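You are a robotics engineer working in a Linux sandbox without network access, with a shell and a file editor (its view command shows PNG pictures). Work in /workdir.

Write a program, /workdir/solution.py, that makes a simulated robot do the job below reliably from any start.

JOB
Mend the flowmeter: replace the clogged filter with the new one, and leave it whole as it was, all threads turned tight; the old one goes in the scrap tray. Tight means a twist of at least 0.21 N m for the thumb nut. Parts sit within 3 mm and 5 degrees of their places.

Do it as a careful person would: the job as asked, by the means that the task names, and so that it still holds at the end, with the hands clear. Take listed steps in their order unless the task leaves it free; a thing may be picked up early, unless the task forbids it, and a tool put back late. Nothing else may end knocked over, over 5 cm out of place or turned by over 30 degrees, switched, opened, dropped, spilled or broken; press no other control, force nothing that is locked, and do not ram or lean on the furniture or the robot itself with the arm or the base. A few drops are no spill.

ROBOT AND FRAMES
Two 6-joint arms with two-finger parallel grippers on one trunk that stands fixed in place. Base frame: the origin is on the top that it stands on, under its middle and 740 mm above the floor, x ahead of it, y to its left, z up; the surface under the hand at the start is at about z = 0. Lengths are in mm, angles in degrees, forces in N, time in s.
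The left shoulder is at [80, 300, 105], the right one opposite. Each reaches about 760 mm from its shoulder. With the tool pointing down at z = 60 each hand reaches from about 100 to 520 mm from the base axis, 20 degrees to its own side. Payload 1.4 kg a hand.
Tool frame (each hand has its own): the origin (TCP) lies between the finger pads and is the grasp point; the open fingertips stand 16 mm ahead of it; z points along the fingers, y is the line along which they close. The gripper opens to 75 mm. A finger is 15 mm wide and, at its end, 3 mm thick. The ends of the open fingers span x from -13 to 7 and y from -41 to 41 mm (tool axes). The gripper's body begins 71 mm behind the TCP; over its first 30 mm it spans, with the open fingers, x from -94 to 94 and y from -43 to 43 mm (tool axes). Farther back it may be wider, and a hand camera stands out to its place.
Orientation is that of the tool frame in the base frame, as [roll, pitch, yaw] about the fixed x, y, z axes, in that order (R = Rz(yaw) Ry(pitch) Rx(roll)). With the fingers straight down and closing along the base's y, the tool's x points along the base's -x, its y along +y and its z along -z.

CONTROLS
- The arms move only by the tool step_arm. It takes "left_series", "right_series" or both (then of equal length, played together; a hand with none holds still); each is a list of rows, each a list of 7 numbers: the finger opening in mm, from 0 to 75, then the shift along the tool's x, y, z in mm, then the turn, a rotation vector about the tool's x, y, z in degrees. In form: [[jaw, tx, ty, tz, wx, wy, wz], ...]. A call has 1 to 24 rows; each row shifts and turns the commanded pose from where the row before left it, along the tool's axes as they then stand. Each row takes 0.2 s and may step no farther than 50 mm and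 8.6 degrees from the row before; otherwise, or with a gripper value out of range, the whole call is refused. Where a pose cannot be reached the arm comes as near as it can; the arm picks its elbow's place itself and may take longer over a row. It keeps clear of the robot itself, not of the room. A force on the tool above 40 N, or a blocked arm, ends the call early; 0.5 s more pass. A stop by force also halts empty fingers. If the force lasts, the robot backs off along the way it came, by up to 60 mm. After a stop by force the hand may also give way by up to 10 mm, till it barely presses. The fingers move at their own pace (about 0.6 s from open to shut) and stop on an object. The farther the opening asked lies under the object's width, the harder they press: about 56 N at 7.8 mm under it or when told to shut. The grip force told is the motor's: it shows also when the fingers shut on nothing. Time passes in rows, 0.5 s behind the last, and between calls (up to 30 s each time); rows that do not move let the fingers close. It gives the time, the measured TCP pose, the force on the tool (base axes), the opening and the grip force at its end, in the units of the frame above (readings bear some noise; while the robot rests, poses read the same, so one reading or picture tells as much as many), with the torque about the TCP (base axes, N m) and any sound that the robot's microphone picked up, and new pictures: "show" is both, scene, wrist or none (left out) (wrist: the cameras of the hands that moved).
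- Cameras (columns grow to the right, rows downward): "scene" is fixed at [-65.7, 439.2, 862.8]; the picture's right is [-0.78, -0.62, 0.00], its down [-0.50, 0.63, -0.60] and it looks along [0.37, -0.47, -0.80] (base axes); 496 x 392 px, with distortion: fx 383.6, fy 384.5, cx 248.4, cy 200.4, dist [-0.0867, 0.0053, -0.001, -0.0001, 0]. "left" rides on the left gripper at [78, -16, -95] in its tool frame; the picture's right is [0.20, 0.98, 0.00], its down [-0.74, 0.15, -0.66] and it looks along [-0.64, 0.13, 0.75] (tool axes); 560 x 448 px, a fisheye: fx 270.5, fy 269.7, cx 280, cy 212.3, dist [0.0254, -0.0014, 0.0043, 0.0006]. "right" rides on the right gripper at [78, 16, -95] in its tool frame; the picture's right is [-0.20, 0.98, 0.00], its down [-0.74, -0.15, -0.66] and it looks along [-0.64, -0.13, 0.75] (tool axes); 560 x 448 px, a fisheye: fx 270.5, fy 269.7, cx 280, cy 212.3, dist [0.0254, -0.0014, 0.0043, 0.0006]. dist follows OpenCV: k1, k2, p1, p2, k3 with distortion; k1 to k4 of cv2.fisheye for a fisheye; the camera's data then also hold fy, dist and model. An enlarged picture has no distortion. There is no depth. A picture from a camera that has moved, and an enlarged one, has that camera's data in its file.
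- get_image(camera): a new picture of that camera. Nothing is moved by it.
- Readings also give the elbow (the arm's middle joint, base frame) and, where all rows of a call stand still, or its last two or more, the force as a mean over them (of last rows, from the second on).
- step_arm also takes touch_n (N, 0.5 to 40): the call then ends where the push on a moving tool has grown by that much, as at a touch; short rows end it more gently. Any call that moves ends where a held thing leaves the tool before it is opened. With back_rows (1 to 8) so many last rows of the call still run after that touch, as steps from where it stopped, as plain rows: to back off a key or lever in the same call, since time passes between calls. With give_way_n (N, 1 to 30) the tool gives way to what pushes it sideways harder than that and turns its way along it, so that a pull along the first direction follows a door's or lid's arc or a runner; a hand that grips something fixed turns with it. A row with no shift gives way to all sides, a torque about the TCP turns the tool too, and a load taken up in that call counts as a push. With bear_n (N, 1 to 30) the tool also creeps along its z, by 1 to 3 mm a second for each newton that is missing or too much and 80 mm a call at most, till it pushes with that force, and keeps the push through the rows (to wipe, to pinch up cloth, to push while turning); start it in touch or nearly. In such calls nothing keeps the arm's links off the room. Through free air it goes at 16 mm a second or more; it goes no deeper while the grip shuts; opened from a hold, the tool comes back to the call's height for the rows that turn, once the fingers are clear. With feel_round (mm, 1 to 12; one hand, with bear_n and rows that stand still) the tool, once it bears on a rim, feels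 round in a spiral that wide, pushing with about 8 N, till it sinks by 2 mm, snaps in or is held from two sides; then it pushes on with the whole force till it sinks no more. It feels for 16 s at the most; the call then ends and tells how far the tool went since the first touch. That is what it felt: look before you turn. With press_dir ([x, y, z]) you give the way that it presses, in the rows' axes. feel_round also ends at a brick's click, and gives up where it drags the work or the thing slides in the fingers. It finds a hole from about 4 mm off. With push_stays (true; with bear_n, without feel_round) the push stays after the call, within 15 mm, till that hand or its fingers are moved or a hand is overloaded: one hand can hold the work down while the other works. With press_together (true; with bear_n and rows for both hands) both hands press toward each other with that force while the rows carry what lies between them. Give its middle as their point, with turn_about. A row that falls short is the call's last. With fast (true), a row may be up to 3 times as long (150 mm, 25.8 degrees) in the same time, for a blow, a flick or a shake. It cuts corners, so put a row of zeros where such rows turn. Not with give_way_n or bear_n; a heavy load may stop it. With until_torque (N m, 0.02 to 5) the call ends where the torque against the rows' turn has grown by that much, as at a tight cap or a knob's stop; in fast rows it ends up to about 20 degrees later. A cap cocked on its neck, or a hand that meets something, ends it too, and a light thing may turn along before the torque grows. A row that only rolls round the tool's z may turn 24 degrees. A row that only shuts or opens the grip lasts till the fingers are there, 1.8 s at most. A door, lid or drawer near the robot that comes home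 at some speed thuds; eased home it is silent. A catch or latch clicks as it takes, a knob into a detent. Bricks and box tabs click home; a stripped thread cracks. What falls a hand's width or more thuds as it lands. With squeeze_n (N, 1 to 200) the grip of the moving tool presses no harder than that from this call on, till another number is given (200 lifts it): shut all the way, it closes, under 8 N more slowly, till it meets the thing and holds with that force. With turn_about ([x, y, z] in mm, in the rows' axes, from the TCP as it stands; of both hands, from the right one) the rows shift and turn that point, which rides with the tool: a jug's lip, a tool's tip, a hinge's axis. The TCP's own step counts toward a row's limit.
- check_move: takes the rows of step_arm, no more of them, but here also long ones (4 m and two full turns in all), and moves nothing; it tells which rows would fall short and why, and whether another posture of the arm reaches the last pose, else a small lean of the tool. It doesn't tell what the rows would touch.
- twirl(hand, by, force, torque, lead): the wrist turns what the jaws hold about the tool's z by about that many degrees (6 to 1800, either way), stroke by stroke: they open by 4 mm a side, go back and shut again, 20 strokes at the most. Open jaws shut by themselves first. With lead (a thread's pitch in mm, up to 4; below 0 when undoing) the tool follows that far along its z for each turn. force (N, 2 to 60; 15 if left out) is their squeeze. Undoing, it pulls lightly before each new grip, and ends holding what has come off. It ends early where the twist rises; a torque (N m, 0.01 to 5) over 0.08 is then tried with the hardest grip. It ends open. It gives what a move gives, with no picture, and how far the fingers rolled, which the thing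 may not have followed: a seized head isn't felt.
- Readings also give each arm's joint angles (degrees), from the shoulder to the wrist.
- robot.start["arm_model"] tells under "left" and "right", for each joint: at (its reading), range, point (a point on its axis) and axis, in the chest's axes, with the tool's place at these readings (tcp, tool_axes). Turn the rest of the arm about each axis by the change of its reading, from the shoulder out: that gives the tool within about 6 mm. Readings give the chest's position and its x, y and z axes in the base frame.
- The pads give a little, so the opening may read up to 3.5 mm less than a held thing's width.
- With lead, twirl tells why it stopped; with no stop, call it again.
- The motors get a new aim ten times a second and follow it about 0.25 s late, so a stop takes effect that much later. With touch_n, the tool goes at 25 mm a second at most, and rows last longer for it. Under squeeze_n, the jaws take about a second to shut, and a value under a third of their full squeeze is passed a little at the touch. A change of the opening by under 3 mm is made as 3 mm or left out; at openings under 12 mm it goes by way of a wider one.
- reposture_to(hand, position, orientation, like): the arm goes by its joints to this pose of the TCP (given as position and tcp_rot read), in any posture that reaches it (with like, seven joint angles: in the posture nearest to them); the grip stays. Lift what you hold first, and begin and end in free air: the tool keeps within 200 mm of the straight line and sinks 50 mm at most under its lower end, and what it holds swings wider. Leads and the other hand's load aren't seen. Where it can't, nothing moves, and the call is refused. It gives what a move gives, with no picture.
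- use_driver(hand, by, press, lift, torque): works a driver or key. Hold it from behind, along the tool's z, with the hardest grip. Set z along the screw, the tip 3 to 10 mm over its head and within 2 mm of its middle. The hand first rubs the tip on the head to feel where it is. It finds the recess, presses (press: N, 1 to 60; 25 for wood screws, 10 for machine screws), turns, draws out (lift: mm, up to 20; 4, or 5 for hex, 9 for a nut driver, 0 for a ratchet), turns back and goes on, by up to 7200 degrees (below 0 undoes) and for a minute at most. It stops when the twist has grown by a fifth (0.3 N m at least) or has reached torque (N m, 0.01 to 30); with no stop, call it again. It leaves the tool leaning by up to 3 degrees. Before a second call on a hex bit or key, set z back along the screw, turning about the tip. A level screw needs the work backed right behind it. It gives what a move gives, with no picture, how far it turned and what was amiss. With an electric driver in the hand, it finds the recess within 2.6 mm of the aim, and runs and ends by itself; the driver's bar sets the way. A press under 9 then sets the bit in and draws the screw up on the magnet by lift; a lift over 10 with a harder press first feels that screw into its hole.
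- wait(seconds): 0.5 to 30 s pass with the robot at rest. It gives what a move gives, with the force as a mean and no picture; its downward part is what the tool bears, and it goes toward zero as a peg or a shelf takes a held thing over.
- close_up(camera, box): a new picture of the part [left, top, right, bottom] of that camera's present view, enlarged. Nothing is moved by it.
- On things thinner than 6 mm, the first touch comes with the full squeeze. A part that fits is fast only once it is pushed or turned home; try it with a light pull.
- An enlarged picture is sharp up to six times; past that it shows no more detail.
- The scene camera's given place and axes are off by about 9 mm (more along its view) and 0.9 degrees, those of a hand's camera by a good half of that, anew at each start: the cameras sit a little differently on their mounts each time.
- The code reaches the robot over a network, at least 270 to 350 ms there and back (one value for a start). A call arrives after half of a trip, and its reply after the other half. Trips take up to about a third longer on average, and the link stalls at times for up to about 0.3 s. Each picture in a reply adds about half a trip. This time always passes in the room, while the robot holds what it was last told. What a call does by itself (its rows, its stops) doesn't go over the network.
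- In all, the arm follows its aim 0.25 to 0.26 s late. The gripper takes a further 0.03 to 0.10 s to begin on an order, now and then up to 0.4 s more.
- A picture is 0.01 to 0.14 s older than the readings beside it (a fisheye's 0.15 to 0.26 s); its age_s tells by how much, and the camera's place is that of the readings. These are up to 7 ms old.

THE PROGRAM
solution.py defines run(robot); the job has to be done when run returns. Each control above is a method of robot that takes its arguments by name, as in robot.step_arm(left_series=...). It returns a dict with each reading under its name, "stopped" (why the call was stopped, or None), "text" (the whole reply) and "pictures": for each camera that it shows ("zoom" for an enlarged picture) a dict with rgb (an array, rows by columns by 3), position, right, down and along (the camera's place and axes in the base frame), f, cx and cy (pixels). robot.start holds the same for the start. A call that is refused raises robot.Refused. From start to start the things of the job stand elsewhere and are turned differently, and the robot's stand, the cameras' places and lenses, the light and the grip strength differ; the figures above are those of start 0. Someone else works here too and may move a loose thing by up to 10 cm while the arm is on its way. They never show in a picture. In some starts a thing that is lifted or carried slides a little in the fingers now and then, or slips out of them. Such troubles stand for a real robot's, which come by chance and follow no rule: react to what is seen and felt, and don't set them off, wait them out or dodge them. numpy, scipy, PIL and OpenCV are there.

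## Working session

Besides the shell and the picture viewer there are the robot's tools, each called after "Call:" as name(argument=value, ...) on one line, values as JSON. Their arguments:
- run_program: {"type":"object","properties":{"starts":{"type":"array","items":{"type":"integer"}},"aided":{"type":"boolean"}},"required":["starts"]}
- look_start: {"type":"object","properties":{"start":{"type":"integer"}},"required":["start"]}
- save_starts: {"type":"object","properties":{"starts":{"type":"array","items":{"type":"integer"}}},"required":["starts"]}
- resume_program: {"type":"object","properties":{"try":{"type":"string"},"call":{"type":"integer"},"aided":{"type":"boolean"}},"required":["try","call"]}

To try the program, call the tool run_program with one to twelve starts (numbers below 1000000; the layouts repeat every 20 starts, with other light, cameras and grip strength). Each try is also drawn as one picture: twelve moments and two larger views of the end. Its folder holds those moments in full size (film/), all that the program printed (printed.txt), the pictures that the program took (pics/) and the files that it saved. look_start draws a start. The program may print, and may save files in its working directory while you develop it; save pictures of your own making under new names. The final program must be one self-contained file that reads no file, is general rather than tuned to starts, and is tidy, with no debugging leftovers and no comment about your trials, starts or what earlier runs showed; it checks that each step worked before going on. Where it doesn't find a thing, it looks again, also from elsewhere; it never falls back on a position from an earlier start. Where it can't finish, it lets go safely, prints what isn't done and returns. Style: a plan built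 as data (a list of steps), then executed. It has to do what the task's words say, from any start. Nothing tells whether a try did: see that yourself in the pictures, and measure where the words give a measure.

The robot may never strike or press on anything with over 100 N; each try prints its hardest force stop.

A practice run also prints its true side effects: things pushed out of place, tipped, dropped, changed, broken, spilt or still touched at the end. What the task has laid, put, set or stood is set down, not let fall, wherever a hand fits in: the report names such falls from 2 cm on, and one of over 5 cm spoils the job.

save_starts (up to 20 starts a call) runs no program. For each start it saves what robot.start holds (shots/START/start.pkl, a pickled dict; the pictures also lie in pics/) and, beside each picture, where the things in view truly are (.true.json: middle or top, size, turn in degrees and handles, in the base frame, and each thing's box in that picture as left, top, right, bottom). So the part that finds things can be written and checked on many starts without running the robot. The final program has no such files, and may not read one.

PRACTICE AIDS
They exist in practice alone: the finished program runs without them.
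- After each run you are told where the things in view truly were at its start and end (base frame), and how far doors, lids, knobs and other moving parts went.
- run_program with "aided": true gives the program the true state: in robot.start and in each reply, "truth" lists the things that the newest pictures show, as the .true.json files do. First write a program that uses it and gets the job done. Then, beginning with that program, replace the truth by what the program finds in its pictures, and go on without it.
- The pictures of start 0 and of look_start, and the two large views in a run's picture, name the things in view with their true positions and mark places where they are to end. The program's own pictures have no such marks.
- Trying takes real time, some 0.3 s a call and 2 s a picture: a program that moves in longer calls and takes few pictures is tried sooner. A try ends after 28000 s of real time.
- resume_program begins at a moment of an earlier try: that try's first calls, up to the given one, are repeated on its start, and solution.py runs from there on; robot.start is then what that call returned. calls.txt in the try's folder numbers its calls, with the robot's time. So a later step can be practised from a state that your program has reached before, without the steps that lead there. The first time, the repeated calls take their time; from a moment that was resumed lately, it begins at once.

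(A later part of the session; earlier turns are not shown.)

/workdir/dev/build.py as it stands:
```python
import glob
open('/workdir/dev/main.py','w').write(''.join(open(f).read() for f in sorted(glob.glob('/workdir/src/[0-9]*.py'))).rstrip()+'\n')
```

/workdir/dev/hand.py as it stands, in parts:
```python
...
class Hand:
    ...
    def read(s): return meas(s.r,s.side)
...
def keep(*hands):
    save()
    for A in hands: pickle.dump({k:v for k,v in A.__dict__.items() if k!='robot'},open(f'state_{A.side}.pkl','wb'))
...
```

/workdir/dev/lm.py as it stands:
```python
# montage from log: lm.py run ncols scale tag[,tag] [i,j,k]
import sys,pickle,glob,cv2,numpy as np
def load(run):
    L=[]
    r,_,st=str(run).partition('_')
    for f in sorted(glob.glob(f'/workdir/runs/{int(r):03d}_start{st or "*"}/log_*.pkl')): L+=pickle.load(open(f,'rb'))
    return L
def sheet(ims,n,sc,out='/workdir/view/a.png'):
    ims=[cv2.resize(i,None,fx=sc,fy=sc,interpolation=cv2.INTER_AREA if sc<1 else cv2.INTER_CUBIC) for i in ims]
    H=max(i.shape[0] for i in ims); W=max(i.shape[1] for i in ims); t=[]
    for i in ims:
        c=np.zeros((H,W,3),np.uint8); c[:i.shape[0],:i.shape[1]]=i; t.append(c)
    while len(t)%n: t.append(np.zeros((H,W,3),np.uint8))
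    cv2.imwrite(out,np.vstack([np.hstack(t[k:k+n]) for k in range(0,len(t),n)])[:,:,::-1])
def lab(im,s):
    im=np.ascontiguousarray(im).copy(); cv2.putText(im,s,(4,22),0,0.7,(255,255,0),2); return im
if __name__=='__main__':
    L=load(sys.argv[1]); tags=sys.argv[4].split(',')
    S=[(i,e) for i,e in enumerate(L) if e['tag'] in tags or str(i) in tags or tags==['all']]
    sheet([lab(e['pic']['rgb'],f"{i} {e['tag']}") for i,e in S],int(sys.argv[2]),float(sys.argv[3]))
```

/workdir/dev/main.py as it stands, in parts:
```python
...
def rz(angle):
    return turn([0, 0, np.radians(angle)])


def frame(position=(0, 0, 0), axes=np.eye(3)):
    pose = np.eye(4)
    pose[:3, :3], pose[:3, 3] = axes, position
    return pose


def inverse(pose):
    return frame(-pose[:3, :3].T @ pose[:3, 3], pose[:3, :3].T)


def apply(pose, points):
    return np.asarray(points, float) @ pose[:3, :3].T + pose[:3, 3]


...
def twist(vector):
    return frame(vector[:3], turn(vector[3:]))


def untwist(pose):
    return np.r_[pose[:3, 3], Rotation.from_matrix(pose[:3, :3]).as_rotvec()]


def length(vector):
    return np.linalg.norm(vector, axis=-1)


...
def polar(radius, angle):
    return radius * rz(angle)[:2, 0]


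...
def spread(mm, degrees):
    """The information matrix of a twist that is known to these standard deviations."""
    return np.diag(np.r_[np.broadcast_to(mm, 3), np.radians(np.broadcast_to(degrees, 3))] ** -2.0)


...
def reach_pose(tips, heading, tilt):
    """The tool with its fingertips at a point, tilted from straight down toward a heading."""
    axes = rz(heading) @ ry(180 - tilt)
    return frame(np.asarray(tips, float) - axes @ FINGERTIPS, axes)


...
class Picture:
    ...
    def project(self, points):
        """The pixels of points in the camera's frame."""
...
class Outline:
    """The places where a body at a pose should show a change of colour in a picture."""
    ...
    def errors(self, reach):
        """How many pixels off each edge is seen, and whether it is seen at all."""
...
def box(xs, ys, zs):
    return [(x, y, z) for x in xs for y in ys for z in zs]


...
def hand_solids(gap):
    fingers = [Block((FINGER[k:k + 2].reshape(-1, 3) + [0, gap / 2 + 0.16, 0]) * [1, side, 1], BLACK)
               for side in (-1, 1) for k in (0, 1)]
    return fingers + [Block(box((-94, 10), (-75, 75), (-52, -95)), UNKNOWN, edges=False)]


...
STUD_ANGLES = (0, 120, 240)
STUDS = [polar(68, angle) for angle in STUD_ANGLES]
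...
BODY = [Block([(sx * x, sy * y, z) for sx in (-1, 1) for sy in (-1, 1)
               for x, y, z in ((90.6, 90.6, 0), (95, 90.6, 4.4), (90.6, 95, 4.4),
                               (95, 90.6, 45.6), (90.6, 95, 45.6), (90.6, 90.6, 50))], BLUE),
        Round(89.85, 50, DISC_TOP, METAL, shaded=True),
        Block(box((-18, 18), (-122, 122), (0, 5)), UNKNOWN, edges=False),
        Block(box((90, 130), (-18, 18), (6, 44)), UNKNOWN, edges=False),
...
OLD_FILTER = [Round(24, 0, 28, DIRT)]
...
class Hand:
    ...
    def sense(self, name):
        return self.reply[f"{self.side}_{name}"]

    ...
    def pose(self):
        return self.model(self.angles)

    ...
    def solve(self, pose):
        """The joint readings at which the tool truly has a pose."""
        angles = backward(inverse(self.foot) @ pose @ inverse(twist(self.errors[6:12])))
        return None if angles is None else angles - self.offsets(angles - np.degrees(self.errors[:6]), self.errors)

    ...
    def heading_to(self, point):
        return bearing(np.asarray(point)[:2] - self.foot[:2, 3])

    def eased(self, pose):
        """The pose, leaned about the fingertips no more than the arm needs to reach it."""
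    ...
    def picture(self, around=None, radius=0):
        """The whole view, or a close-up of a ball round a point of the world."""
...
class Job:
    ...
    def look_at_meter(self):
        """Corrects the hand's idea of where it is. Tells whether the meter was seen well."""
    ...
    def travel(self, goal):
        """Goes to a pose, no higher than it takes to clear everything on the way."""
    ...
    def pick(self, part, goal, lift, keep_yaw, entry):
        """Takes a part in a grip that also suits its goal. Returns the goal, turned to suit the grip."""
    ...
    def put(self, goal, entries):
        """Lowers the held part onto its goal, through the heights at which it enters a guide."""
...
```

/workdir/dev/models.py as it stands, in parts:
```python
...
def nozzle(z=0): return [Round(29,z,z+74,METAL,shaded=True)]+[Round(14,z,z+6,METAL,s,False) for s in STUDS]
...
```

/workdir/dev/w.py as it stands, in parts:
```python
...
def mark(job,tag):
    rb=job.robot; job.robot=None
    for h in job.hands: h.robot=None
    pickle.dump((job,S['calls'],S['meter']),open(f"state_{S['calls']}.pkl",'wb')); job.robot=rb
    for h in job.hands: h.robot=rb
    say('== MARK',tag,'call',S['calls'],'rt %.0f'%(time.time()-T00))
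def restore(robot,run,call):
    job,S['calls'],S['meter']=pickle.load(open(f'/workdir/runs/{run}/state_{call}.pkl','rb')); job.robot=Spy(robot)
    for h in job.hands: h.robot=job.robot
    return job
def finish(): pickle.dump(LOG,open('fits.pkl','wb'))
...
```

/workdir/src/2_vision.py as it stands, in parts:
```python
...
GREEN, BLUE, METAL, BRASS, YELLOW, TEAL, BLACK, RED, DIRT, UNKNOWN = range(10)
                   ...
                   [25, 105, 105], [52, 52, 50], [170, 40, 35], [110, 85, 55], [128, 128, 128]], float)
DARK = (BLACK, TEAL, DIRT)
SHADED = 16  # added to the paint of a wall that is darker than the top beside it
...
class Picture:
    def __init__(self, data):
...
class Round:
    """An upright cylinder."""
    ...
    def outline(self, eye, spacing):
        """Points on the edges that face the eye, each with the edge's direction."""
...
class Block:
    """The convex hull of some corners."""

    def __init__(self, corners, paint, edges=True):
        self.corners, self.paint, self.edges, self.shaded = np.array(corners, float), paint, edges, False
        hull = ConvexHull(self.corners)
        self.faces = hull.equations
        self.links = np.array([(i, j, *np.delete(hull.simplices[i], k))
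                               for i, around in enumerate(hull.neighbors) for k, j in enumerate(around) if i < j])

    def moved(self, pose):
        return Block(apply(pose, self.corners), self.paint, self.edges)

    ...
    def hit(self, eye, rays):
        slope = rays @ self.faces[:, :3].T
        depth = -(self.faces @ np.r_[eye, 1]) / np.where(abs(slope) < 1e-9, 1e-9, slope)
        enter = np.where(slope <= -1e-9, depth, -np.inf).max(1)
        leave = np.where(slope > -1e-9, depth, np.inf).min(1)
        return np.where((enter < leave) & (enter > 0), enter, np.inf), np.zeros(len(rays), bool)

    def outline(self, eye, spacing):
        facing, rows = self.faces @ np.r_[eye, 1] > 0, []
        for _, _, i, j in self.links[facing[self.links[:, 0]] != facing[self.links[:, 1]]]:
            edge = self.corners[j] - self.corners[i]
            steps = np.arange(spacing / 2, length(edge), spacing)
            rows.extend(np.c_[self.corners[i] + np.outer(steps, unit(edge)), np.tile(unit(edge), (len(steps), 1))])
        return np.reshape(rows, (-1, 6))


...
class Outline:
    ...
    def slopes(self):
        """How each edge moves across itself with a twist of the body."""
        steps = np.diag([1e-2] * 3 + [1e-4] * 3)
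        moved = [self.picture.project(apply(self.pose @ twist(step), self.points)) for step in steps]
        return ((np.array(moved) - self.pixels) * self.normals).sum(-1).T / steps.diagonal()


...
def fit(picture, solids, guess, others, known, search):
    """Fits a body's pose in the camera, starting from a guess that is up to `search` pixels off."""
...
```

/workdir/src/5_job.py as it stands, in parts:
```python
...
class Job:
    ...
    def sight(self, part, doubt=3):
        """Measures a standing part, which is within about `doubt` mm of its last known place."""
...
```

```bash
cd /workdir; cat >> dev/w.py <<'EOF'
PICS=[]
def shot(job,tag,around=None,radius=60):
    h=job.hand; p=h.picture(around,radius)
    PICS.append(dict(tag=tag,pic={**p.__dict__,'rgb':p.rgb.astype(np.uint8)},view=h.view,mount=h.mount,gap=h.sense('finger_gap'),truth=S.get('now'),meter=S['meter'],hold=h.hold)); pickle.dump(PICS,open('shots.pkl','wb'))
def tour(job,tag,at,radius,views=((0,10,45),(60,25,35),(-60,25,35),(0,40,20))):
    h=job.hand; at=np.array(at,float)
    for swing,tilt,up in views:
        job.travel(h.eased(reach_pose(at+[0,0,up+radius/2],h.heading_to(at)+swing,tilt)))
        if length(at[:2])<120: job.look_at_meter()
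        shot(job,tag,at,radius)
EOF
cat > dev/v.py <<'EOF'
# viewing helpers: python3 dev/v.py shots RUN ncols scale tags | fits RUN ncols scale i,j,k
import sys,pickle,glob; sys.path.insert(0,'/workdir/dev')
from main import *
from lm import sheet,lab
np.set_printoptions(precision=2,suppress=True,linewidth=200)
def rundir(run):
    r,_,st=str(run).partition('_'); return sorted(glob.glob(f'/workdir/runs/{int(r):03d}_start{st or "*"}'))[0]
def pic(d):
    p=Picture.__new__(Picture); p.__dict__.update(d); p.rgb=(cv2.imdecode(p.rgb,1) if p.rgb.ndim<3 else p.rgb).astype(np.float32); return p
def shots(run): return [{**e,'pic':pic(e['pic'])} for e in pickle.load(open(rundir(run)+'/shots.pkl','rb'))]
def fits(run): return pickle.load(open(rundir(run)+'/fits.pkl','rb'))
def P16(u): return tuple(int(round(x*16)) for x in u)
def overlay(p,solids,pose,others,im=None):
    im=np.ascontiguousarray(p.rgb.astype(np.uint8)) if im is None else im
    o=Outline(p,solids,pose,others)
    if len(o.points)>1:
        e,seen=o.errors(2.5); good=seen&(abs(e)<np.sqrt(max(p.focal[0]/270,1)))
        for u,s,g in zip(o.pixels,seen,good): cv2.circle(im,P16(u),20,(0,255,0) if g else (255,0,0) if s else (255,0,255),-1,cv2.LINE_AA,4)
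    return im
def ring(p,view,r,z,at=(0,0),im=None,col=(255,0,0),n=48):
    im=np.ascontiguousarray(p.rgb.astype(np.uint8)) if im is None else im
    for u in p.project(apply(view,[[*(np.array(at)+polar(r,a)),z] for a in np.linspace(0,360,n,endpoint=False)])): cv2.circle(im,P16(u),12,col,-1,cv2.LINE_AA,4)
    return im
if __name__=='__main__':
    what,run,n,sc,tags=sys.argv[1:6]; tags=tags.split(',')
    if what=='shots': sheet([lab(e['pic'].rgb.astype(np.uint8),f"{i} {e['tag']}") for i,e in enumerate(shots(run)) if e['tag'] in tags or str(i) in tags or tags==['all']],int(n),float(sc))
    else: sheet([lab(overlay(pic(e['pic']),e['solids'],e['fit'].pose,e['others']),"%d %s %.2f"%(i,e['who'],e['fit'].share)) for i,e in enumerate(fits(run)) if str(i) in tags or e['who'] in tags],int(n),float(sc))
EOF
cat > solution.py <<'EOF'
import sys; sys.path.insert(0,'/workdir/dev')
from w import *
def run(robot):
  try:
    job=restore(robot,'017_start18',186); h=job.hand
    tour(job,'noz',[0,0,100],70)
    job.nozzle.pose=frame([0,0,56]); job.sight=lambda *a:True; job.check_hold=lambda *a:True
    goal=job.pick(job.nozzle,frame([70,240,0]),62,False,0); shot(job,'held'); shot(job,'held',[0,0,130],90)
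    job.put(goal,()); 
    tour(job,'park',[70,240,30],100,((0,10,45),(60,25,35)))
    tour(job,'str',[0,0,85],45)
    del job.sight,job.check_hold; mark(job,'nozzle off')
  finally: finish()
EOF
```

```text
(no output)
```

Call:
resume_program(try="runs/017_start18", call=186, aided=true)

```text
start 18: the program ran to its end; ended at 544 s after 47 calls; force stops 0; side effects: none; picture: runs/018_start18/film.png
truly, at the start (base frame, mm): new filter middle [235.0, 279.0, 14.0], turned -5.0 degrees; flow straightener middle [310.0, 100.0, 91.0], turned -90.0 degrees; inlet nozzle middle [327.0, 100.0, 93.0], turned -90.0 degrees; thumb nut middle [378.0, 100.0, 70.0], turned -90.0 degrees; thumb nut middle [276.0, 159.0, 70.0], turned -90.0 degrees; thumb nut middle [276.0, 41.0, 70.0], turned -90.0 degrees; scrap top [305.0, -205.0, 4.0], turned -95.0 degrees; scrap tray middle [305.0, -205.0, 20.0], turned -95.0 degrees; leaflet middle [560.0, 126.0, 133.0], turned -76.0 degrees; notebook middle [590.0, -430.0, 7.0], turned -104.0 degrees; calculator middle [640.0, -240.0, 10.0], turned -84.0 degrees; carton middle [630.0, 570.0, 40.0], turned -85.0 degrees
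truly, at the end (base frame, mm): new filter middle [235.0, 279.0, 14.0], turned -5.0 degrees; flow straightener middle [309.0, 100.0, 91.0], turned -90.0 degrees; inlet nozzle middle [392.0, 353.0, 37.0], turned -43.0 degrees; thumb nut middle [343.0, 159.0, 64.0], turned -166.0 degrees; thumb nut middle [241.0, 100.0, 64.0], turned 94.0 degrees; thumb nut middle [343.0, 41.0, 64.0], turned -119.0 degrees; clogged filter middle [309.0, 100.0, 64.0], turned -90.0 degrees; scrap top [305.0, -205.0, 4.0], turned -95.0 degrees; scrap tray middle [305.0, -205.0, 20.0], turned -95.0 degrees; leaflet middle [560.0, 126.0, 133.0], turned -76.0 degrees; notebook middle [590.0, -430.0, 7.0], turned -104.0 degrees; calculator middle [640.0, -240.0, 10.0], turned -84.0 degrees
```

```bash
cd /workdir; cat runs/018_start18/trace.txt | grep -v "slide \.$" | cut -c1-170 | sed -n 9,30p; python3 dev/v.py shots 18 4 0.62 all; python3 - <<'EOF'
import sys; sys.path.insert(0,'dev')
from v import *
for t in shots(18)[-1]['truth']:
    if 'filter' in t['name'] or 'stra' in t['name']: print(t)
EOF
```

```text
 483.8  pick inlet nozzle
 483.8   use
 483.8   best left [ 20.  -38.8   7.5]
 489.6   grip (70,) 70.1 0.0
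 491.4   travel [  0.   0. 142.] off [-0.3  0.4  1.4] lag [-0.4 -0.5  0.5 -0.1 -0.3 -0.3]
 491.4   look_at_meter True #4 share 0.81 n 153 [0.  0.  0.1 0.  0.  0. ]
 493.7   slide [  0.   0. 106.] off [-0.6  0.2  1.5] F [0.9, -1.0, 1.7]
 498.2   settle [ 0.1  0.3 -1.3]
 499.9   grip (0, 45) 56.8 45.9
 503.4   slide [  0.   0. 168.] off [-2.   1.1 -3.9] F [-2.6, 1.7, -4.1]
 503.4  put
 508.4   travel [ 70.1 239.9  60.9] off [-1.3 -0.6 -0.4] lag [-0.3 -0.6  0.5 -0.5  0.  -0.4]
 510.5   slide [ 70.1 239.9  44.9] off [-0.3 -1.1  4.3] F [1.3, -0.1, 4.3]
 511.6   slide [ 70.1 239.9  48.3] off [-0.5 -0.5  1.1] F [0.2, 0.1, -0.5]
 511.6   let_go inlet nozzle
 512.9    grip (70,) 69.8 0.2
 516.2  travel [ 70. 240. 125.] off [ 1.1 -2.   2.3] lag [ 0.  -0.5  0.4 -0.1  0.1 -0. ]
 520.4  travel [ 70. 240. 115.] off [ 1.1  1.  -0.4] lag [-0.1 -0.7  0.6 -0.1 -0.1 -0.2]
 525.5  travel [  0.    0.  152.5] off [0.6 3.7 0.1] lag [-0.3 -0.4  0.3  0.   0.1 -0.2]
 525.5  look_at_meter True #5 share 0.94 n 130 [-0.   0.3 -0.1 -0.1 -0.  -0.1]
 530.3  travel [  0.    0.  142.5] off [ 0.8  0.9 -0.3] lag [-0.5 -0.4  0.3  0.1 -0.1 -0.4]
 530.3  look_at_meter True #6 share 0.95 n 114 [ 0.4 -0.6 -0.1  0.1  0.  -0. ]
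{'name': 'new filter', 'centre': [235.0, 279.0, 14.0], 'size': [48.0, 48.0, 28.0], 'yaw': -5.0, 'tilt': 0, 'foot_top_z': [0.0, 28.0]}
{'name': 'flow straightener', 'centre': [309.0, 100.0, 91.0], 'size': [48.0, 48.0, 34.0], 'yaw': -90.0, 'tilt': 0, 'foot_top_z': [74.0, 108.0]}
{'name': 'clogged filter', 'centre': [309.0, 100.0, 64.0], 'size': [48.0, 48.0, 28.0], 'yaw': -90.0, 'tilt': 0, 'foot_top_z': [50.0, 78.0]}
```

View /workdir/view/a.png

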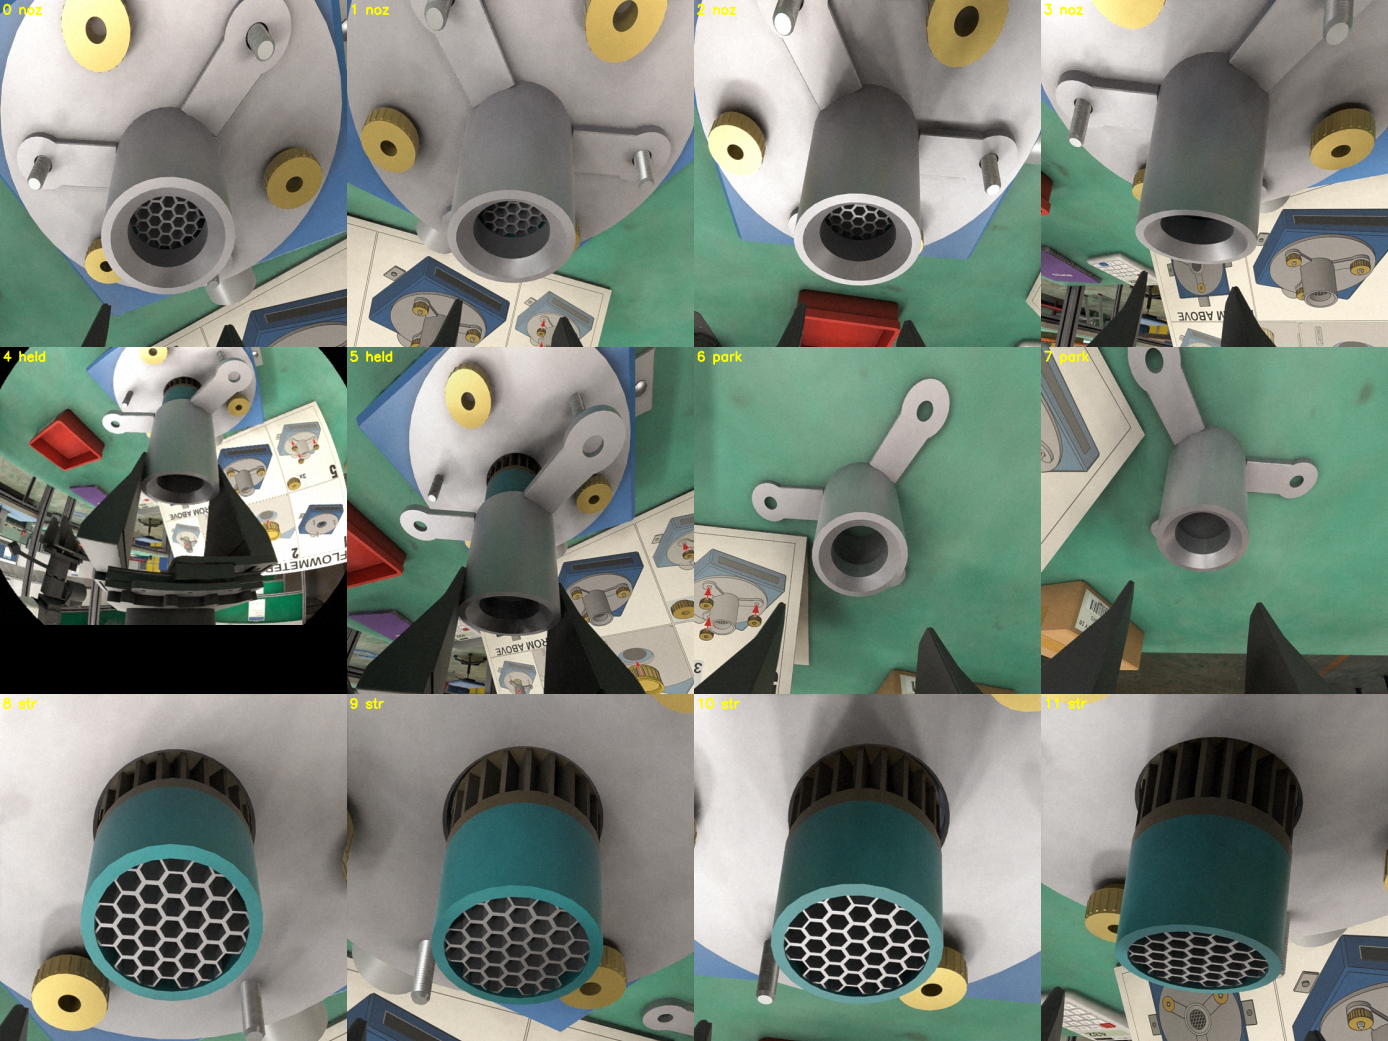

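```bash
cd /workdir; grep MARK runs/018_start18/trace.txt; cat > solution.py <<'EOF'
import sys; sys.path.insert(0,'/workdir/dev')
from w import *
def run(robot):
  try:
    job=restore(robot,'018_start18',233); h=job.hand
    job.sight(job.straightener)
    goal=job.pick(job.straightener,frame([-60,310,0]),20,False,0); shot(job,'held',[0,0,105],45)
    job.put(goal,()); 
    tour(job,'spark',[-60,310,15],35,((0,10,45),(60,50,10)))
    tour(job,'old',[0,0,66],40,((0,10,45),(60,25,35),(0,40,20)))
    job.sight(job.old_filter)
    goal=job.pick(job.old_filter,frame([0,-150,0]),40,False,0); shot(job,'held',[0,0,100],45)
    job.put(goal,()); 
    tour(job,'rec',[0,0,56],45)
    tour(job,'new',job.new_filter.pose[:3,3]+[0,0,14],35,((70,10,45),(-70,25,35),(70,45,20)))
    mark(job,'empty')
  finally: finish()
EOF
```

```text
 542.8  == MARK nozzle off call 233 rt 399
```

Call:
resume_program(try="runs/018_start18", call=233, aided=true)

```text
start 18: the program crashed; ended at 653 s after 65 calls; force stops 0; side effects: none; picture: runs/019_start18/film.png
truly, at the start (base frame, mm): new filter middle [235.0, 279.0, 14.0], turned -5.0 degrees; flow straightener middle [310.0, 100.0, 91.0], turned -90.0 degrees; inlet nozzle middle [327.0, 100.0, 93.0], turned -90.0 degrees; thumb nut middle [378.0, 100.0, 70.0], turned -90.0 degrees; thumb nut middle [276.0, 159.0, 70.0], turned -90.0 degrees; thumb nut middle [276.0, 41.0, 70.0], turned -90.0 degrees; scrap top [305.0, -205.0, 4.0], turned -95.0 degrees; scrap tray middle [305.0, -205.0, 20.0], turned -95.0 degrees; leaflet middle [560.0, 126.0, 133.0], turned -76.0 degrees; notebook middle [590.0, -430.0, 7.0], turned -104.0 degrees; calculator middle [640.0, -240.0, 10.0], turned -84.0 degrees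; carton middle [630.0, 570.0, 40.0], turned -85.0 degrees
truly, at the end (base frame, mm): new filter middle [235.0, 279.0, 14.0], turned -5.0 degrees; flow straightener middle [253.0, 412.0, 17.0], turned -40.0 degrees; inlet nozzle middle [392.0, 353.0, 37.0], turned -43.0 degrees; thumb nut middle [343.0, 159.0, 64.0], turned -166.0 degrees; thumb nut middle [241.0, 100.0, 64.0], turned 94.0 degrees; thumb nut middle [343.0, 41.0, 64.0], turned -119.0 degrees; clogged filter middle [308.0, -48.0, 14.0], turned -121.0 degrees; scrap top [305.0, -205.0, 4.0], turned -95.0 degrees; scrap tray middle [305.0, -205.0, 20.0], turned -95.0 degrees; notebook middle [590.0, -430.0, 7.0], turned -104.0 degrees; calculator middle [640.0, -240.0, 10.0], turned -84.0 degrees; leaflet middle [560.0, 126.0, 133.0], turned -76.0 degrees
Traceback (most recent call last):
  File "solution.py", line 15, in run
    tour(job,'new',job.new_filter.pose[:3,3]+[0,0,14],35,((70,10,45),(-70,25,35),(70,45,20)))
    ~~~~^^^^^^^^^^^^^^^^^^^^^^^^^^^^^^^^^^^^^^^^^^^^^^^^^^^^^^^^^^^^^^^^^^^^^^^^^^^^^^^^^^^^^
  File "/workdir/dev/w.py", line 84, in tour
    job.travel(h.eased(reach_pose(at+[0,0,up+radius/2],h.heading_to(at)+swing,tilt)))
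    ~~~~~~~~~~^^^^^^^^^^^^^^^^^^^^^^^^^^^^^^^^^^^^^^^^^^^^^^^^^^^^^^^^^^^^^^^^^^^^^^^
  File "/workdir/dev/w.py", line 41, in g
    try: r=f(self,*a,**k)
           ~^^^^^^^^^^^^^
  File "/workdir/dev/main.py", line 801, in travel
    way = [hand.eased(raised(pose, z - apply(pose, FINGERTIPS)[2])) for pose, z in zip(way, levels)]
           ~~~~~~~~~~^^^^^^^^^^^^^^^^^^^^^^^^^^^^^^^^^^^^^^^^^^^^^^
  File "/workdir/dev/main.py", line 563, in eased
    raise Failed(f"a pose is out of the {self.side} arm's reach")
main.Failed: a pose is out of the left arm's reach
```

```bash
cd /workdir; grep -E "sight|check_hold|grip|best|!!" runs/019_start18/trace.txt | cut -c1-170; python3 dev/v.py shots 19 4 0.62 all
```

```text
   0.0  sight flow straightener False #0 share 0.54 n 61 [ 0.  0. 74.] err[1. 0. 0.] yaw 0.0 tilt 0
   0.0   best left [ 20.  -38.8  10.8]
 548.4   grip (60,) 59.8 0.1
 550.1   sight flow straightener False #2 share 0.37 n 60 [ 0.  0. 74.] err[1. 0. 0.] yaw 0.0 tilt 0
 555.6   grip (0, 20) 46.8 19.8
 557.5   check_hold True #3 share 0.63 n 102 [-0.6  0.8 88.8] lean 2.2 err[ 1.  -0.2 -2.2] yaw 0.0 tilt 0
 562.7   check_hold True #4 share 0.67 n 108 [-60.6 309.7  13.1] lean 1.8 err[ 0.3 -1.9  0.1] yaw 50.0 tilt 2
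 567.8    grip (60,) 59.7 0.0
 591.2  sight clogged filter True #8 share 0.70 n 78 [ 0.7 -0.1 49.1] err[ 1.7 -1.1 -0.9] yaw 0.0 tilt 0
 591.2   best left [  0.  -38.8 -69.7]
 597.4   grip (60,) 59.7 0.0
 600.0   sight clogged filter True #10 share 0.83 n 116 [-0.8  0.4 49.5] err[ 0.2 -0.6 -0.5] yaw 0.0 tilt 0
 605.5   grip (0, 20) 46.9 16.5
 608.0   check_hold True #11 share 0.66 n 104 [-1.5  0.9 85.6] lean 1.0 err[ 0.8 -0.2 -0.4] yaw 0.0 tilt 0
 612.3   check_hold True #12 share 0.70 n 117 [  -0.1 -150.3   13. ] lean 0.7 err[ 1.1 -1.4 -1. ] yaw -31.0 tilt 1
 617.5    grip (60,) 59.9 0.0
```

View /workdir/view/a.png

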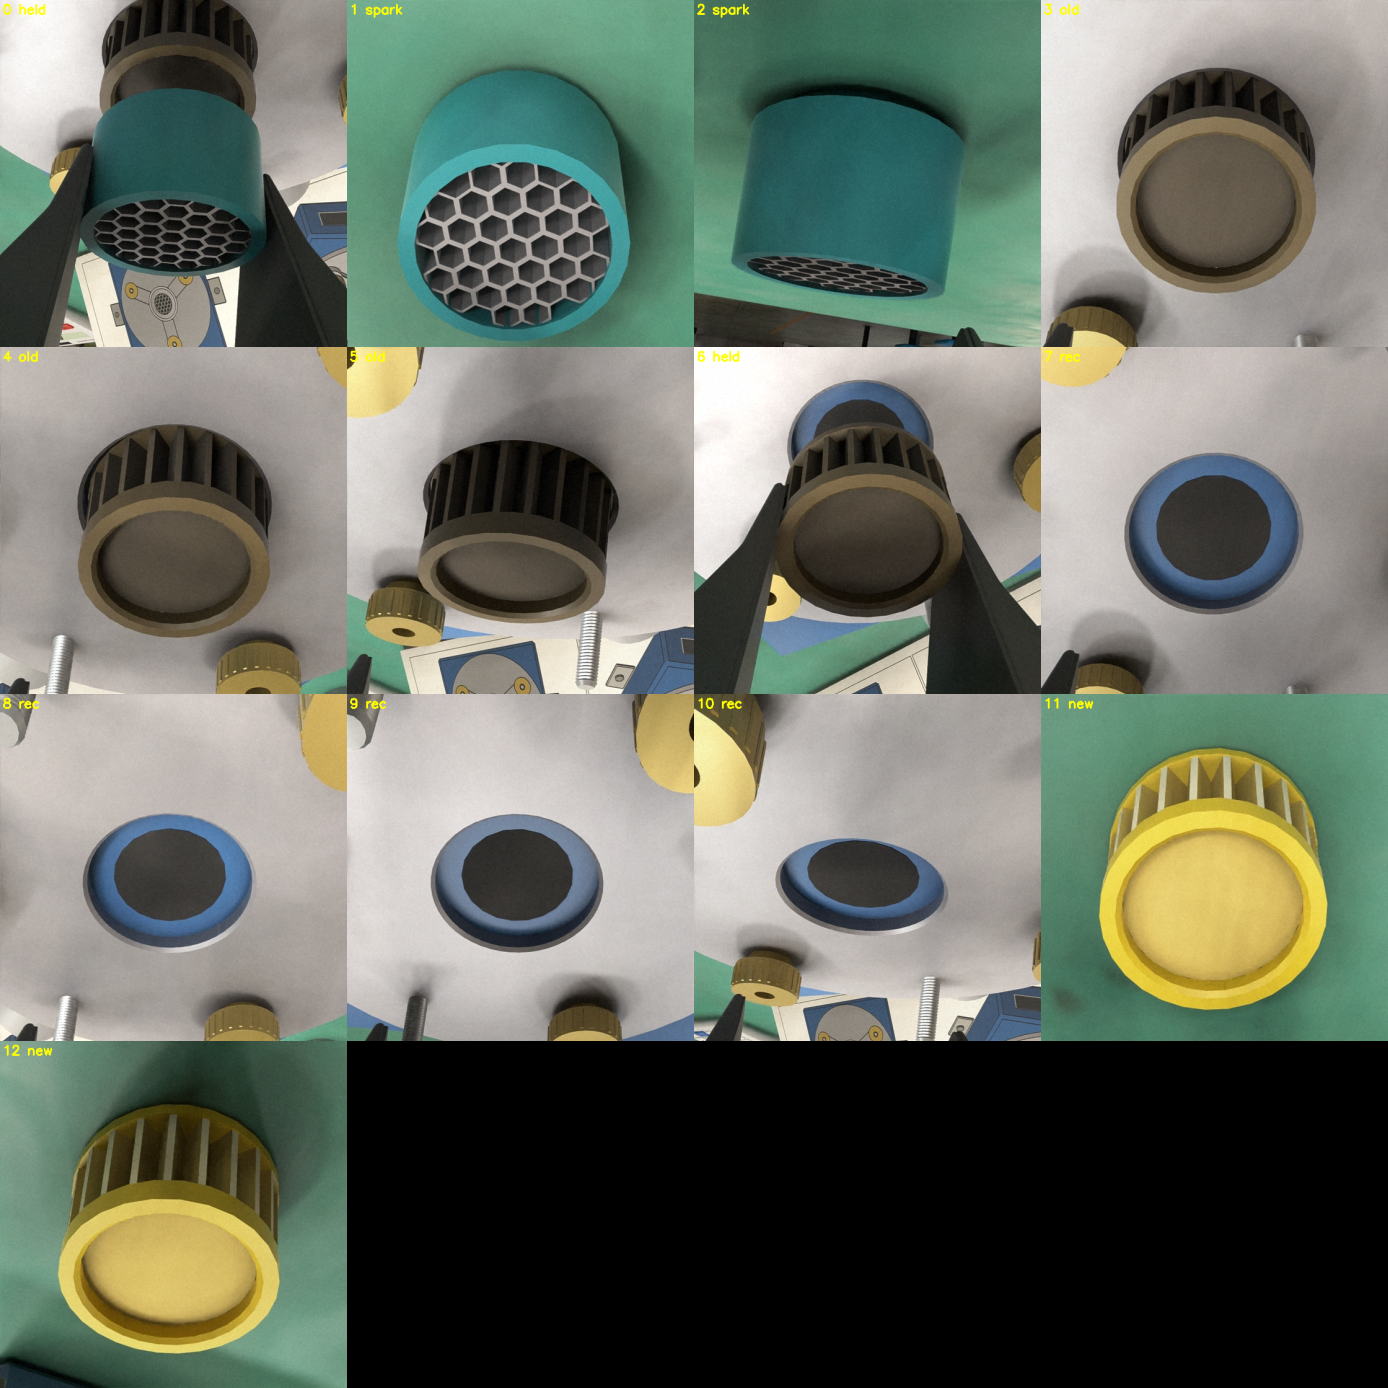

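```bash
cd /workdir
python3 - <<'EOF'
s=open('src/2_vision.py').read()
s=s.replace("DARK = (BLACK, TEAL, DIRT)","DARK = (BLACK, DIRT)")
s=s.replace('''    def __init__(self, corners, paint, edges=True):
        self.corners, self.paint, self.edges, self.shaded = np.array(corners, float), paint, edges, False
        hull = ConvexHull(self.corners)
        self.faces = hull.equations
''','''    def __init__(self, corners, paint, edges=True, shaded=False):
        self.corners, self.paint, self.edges, self.shaded = np.array(corners, float), paint, edges, shaded
        hull = ConvexHull(self.corners)
        self.faces, self.walls = hull.equations, hull.equations[:, 2] < 0.9
''')
s=s.replace("self.paint, self.edges)","self.paint, self.edges, self.shaded)")
s=s.replace('''        enter = np.where(slope <= -1e-9, depth, -np.inf).max(1)
        leave = np.where(slope > -1e-9, depth, np.inf).min(1)
        return np.where((enter < leave) & (enter > 0), enter, np.inf), np.zeros(len(rays), bool)
''','''        entries = np.where(slope <= -1e-9, depth, -np.inf)
        enter, leave = entries.max(1), np.where(slope > -1e-9, depth, np.inf).min(1)
        return np.where((enter < leave) & (enter > 0), enter, np.inf), self.walls[entries.argmax(1)]
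''')
s=s.replace("facing, rows = self.faces @ np.r_[eye, 1] > 0, []","facing, rows = (self.faces @ np.r_[eye, 1] > 0) * (1 + (self.walls & self.shaded)), []")
open('src/2_vision.py','w').write(s)
EOF
python3 dev/build.py
cat > dev/dims2.py <<'EOF'
from v import *
from scipy.spatial import cKDTree
def fitdims(build,p0,free,views,reaches=(6,4,3,2.5,2.5,2.5)):
    p=dict(p0)
    for it,reach in enumerate(reaches):
        H=np.eye(len(free))/9.; g=np.array([(p0[k]-p[k])/9. for k in free]); keep=[]; allr=[]
        for v in views:
            A=v['info'].copy(); ga=-v['info']@untwist(inverse(v['T0'])@v['T']); pic=v['pic']; S=build(p)
            o=Outline(pic,S,v['T'],v['others']); e,ok=o.errors(reach); J=o.slopes(); eye=inverse(v['T'])[:3,3]
            def dist(S):
                O=np.vstack([s.outline(eye,.4) for s in S if s.edges]); i=cKDTree(O[:,:3]).query(o.points)[1]
                Q=O[i,:3]+O[i,3:]*((o.points-O[i,:3])*O[i,3:]).sum(1)[:,None]
                return ((pic.project(apply(v['T'],Q))-o.pixels)*o.normals).sum(1)
            d0=dist(S); K=np.stack([(dist(build({**p,k:p[k]+.1}))-d0)/.1 for k in free],1); K[abs(K)>8*pic.focal[0]/length(eye)+5]=0
            w=ok/(1+(e/(reach/2.5))**2)**2/.8**2
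            A+=J.T@(J*w[:,None]); B=J.T@(K*w[:,None]); ga+=J.T@(w*e); H+=K.T@(K*w[:,None]); g+=K.T@(w*e); allr.append(e[ok])
            H-=B.T@np.linalg.solve(A,B); g-=B.T@np.linalg.solve(A,ga); keep.append((A,B,ga))
        dp=np.linalg.solve(H,g)
        for k,d in zip(free,dp): p[k]+=d
        for v,(A,B,ga) in zip(views,keep): v['T']=v['T']@twist(np.linalg.solve(A,ga-B@dp))
    print('mad %.2f'%np.median(abs(np.concatenate(allr))),{k:round(float(p[k]),2) for k in free},np.sqrt(np.diag(np.linalg.inv(H))))
    return p
def tpose(e,name,dz,dx=0):
    t=[t for t in e['truth'] if t['name']==name][0]; R=rz(t['yaw']+90); return frame(np.array(t['centre'])-e['meter']-R@[dx,0,dz],R)
def mk(e,pose,solids,others=[],held=False):
    T0=e['view']@pose; O=[(hand_solids(e['gap']),e['mount']),(BODY,e['view'])]+[(s,e['view']@T) for s,T in others]
    r=fit(e['pic'],solids,T0,O,spread([3,3,2],[1,1,2]),40); r=fit(e['pic'],solids,r.pose,O,spread([3,3,2],[1,1,2]),10)
    return dict(pic=e['pic'],T0=T0,T=r.pose,info=spread([3,3,1.5],[.7,.7,2]),others=O)
def show(V,S,n=4,sc=.62):
    ims=[]
    for v in V:
        r=fit(v['pic'],S,v['T'],v['others'],v['info'],4); d=untwist(inverse(v['T0'])@r.pose); print('%.2f'%r.share,r.count,d[:3],np.degrees(d[3:])); ims.append(overlay(v['pic'],S,r.pose,v['others']))
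    return ims
if __name__=='__main__':
    A,B=shots(18),shots(19); ims=[]
    b=lambda p:[Round(p['r'],4,p['h'],TEAL),Round(p['ri'],30,p['h']+.02,METAL)]; p=dict(r=24,h=34,ri=20)
    V=[mk(e,tpose(e,'flow straightener',17),b(p),[(OLD_FILTER,frame([-.5,0,50]))]) for e in A[8:12]+B[:3]]
    p=fitdims(b,p,['h','ri'],V); ims+=show(V,b(p))
    b=lambda p:[Round(p['r'],0,p['h'],YELLOW,shaded=True)]; p=dict(r=24,h=28)
    V=[mk(e,tpose(e,'new filter',14),b(p)) for e in B[11:13]]
    p=fitdims(b,p,['h'],V); ims+=show(V,b(p))
    b=lambda p:[Round(29,0,p['h'],METAL,shaded=True)]+[Round(p['r'],0,p['t'],METAL,s,shaded=True) for s in STUDS]+[Block(apply(frame(axes=rz(a)),box((25,60),(-p['w'],p['w']),(0,p['t']))),METAL,shaded=True) for a in STUD_ANGLES]; p=dict(r=14,h=74,t=6,w=10)
    V=[mk(e,tpose(e,'inlet nozzle',37,17),b(p)) for e in A[:4]+A[5:8]]
    p=fitdims(b,p,['h','r','t','w'],V); ims+=show(V,b(p))
    sheet(ims,4,.62)
EOF
cd dev; python3 dims2.py
```

```text
mad 0.28 {'h': 34.05, 'ri': 20.34} [0.04 0.01]
0.64 213 [-0.08  0.   -0.72] [ 0.02 -0.09 -0.  ]
0.67 179 [ 0.6   1.14 -0.81] [ 0.29 -0.17  0.  ]
0.43 126 [-0.07  0.24 -0.38] [-0.15  0.01 -0.  ]
0.53 161 [ 0.08  0.16 -0.38] [ 0.08 -0.24  0.  ]
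0.59 192 [-0.21  0.35  0.36] [ 0.24  0.21 -0.  ]
0.69 304 [-0.8  -0.67  0.49] [-0.01 -0.74 -0.  ]
0.41 184 [-0.74  0.52 -0.44] [-0.83  0.46  0.  ]
mad 0.26 {'h': 26.67} [0.05]
0.95 310 [ 0.53 -0.37  0.52] [-0.11 -0.37 -0.  ]
0.90 295 [-1.81 -1.16  0.51] [-0.24 -0.05 -0.  ]
mad 0.20 {'h': 74.11, 'r': 14.07, 't': 5.7, 'w': 11.36} [0.12 0.03 0.09 0.03]
0.85 145 [ 0.38 -0.51 -0.5 ] [ 0.03 -0.33  0.03]
0.49 102 [ 0.39  0.19 -0.29] [ 0.22 -0.15  0.08]
0.92 183 [-0.17 -0.86 -0.56] [-0.32 -0.02  0.05]
0.65 132 [ 0.15 -0.34 -0.28] [ 0.02 -0.16  0.22]
0.60 145 [-0.27 -0.63 -0.12] [ 0.36  0.44 -0.05]
0.73 188 [-1.3  -0.25  0.28] [ 0.16 -0.24 -0.61]
0.79 188 [-1.13  0.44  0.55] [ 0.28 -0.21 -0.52]
```

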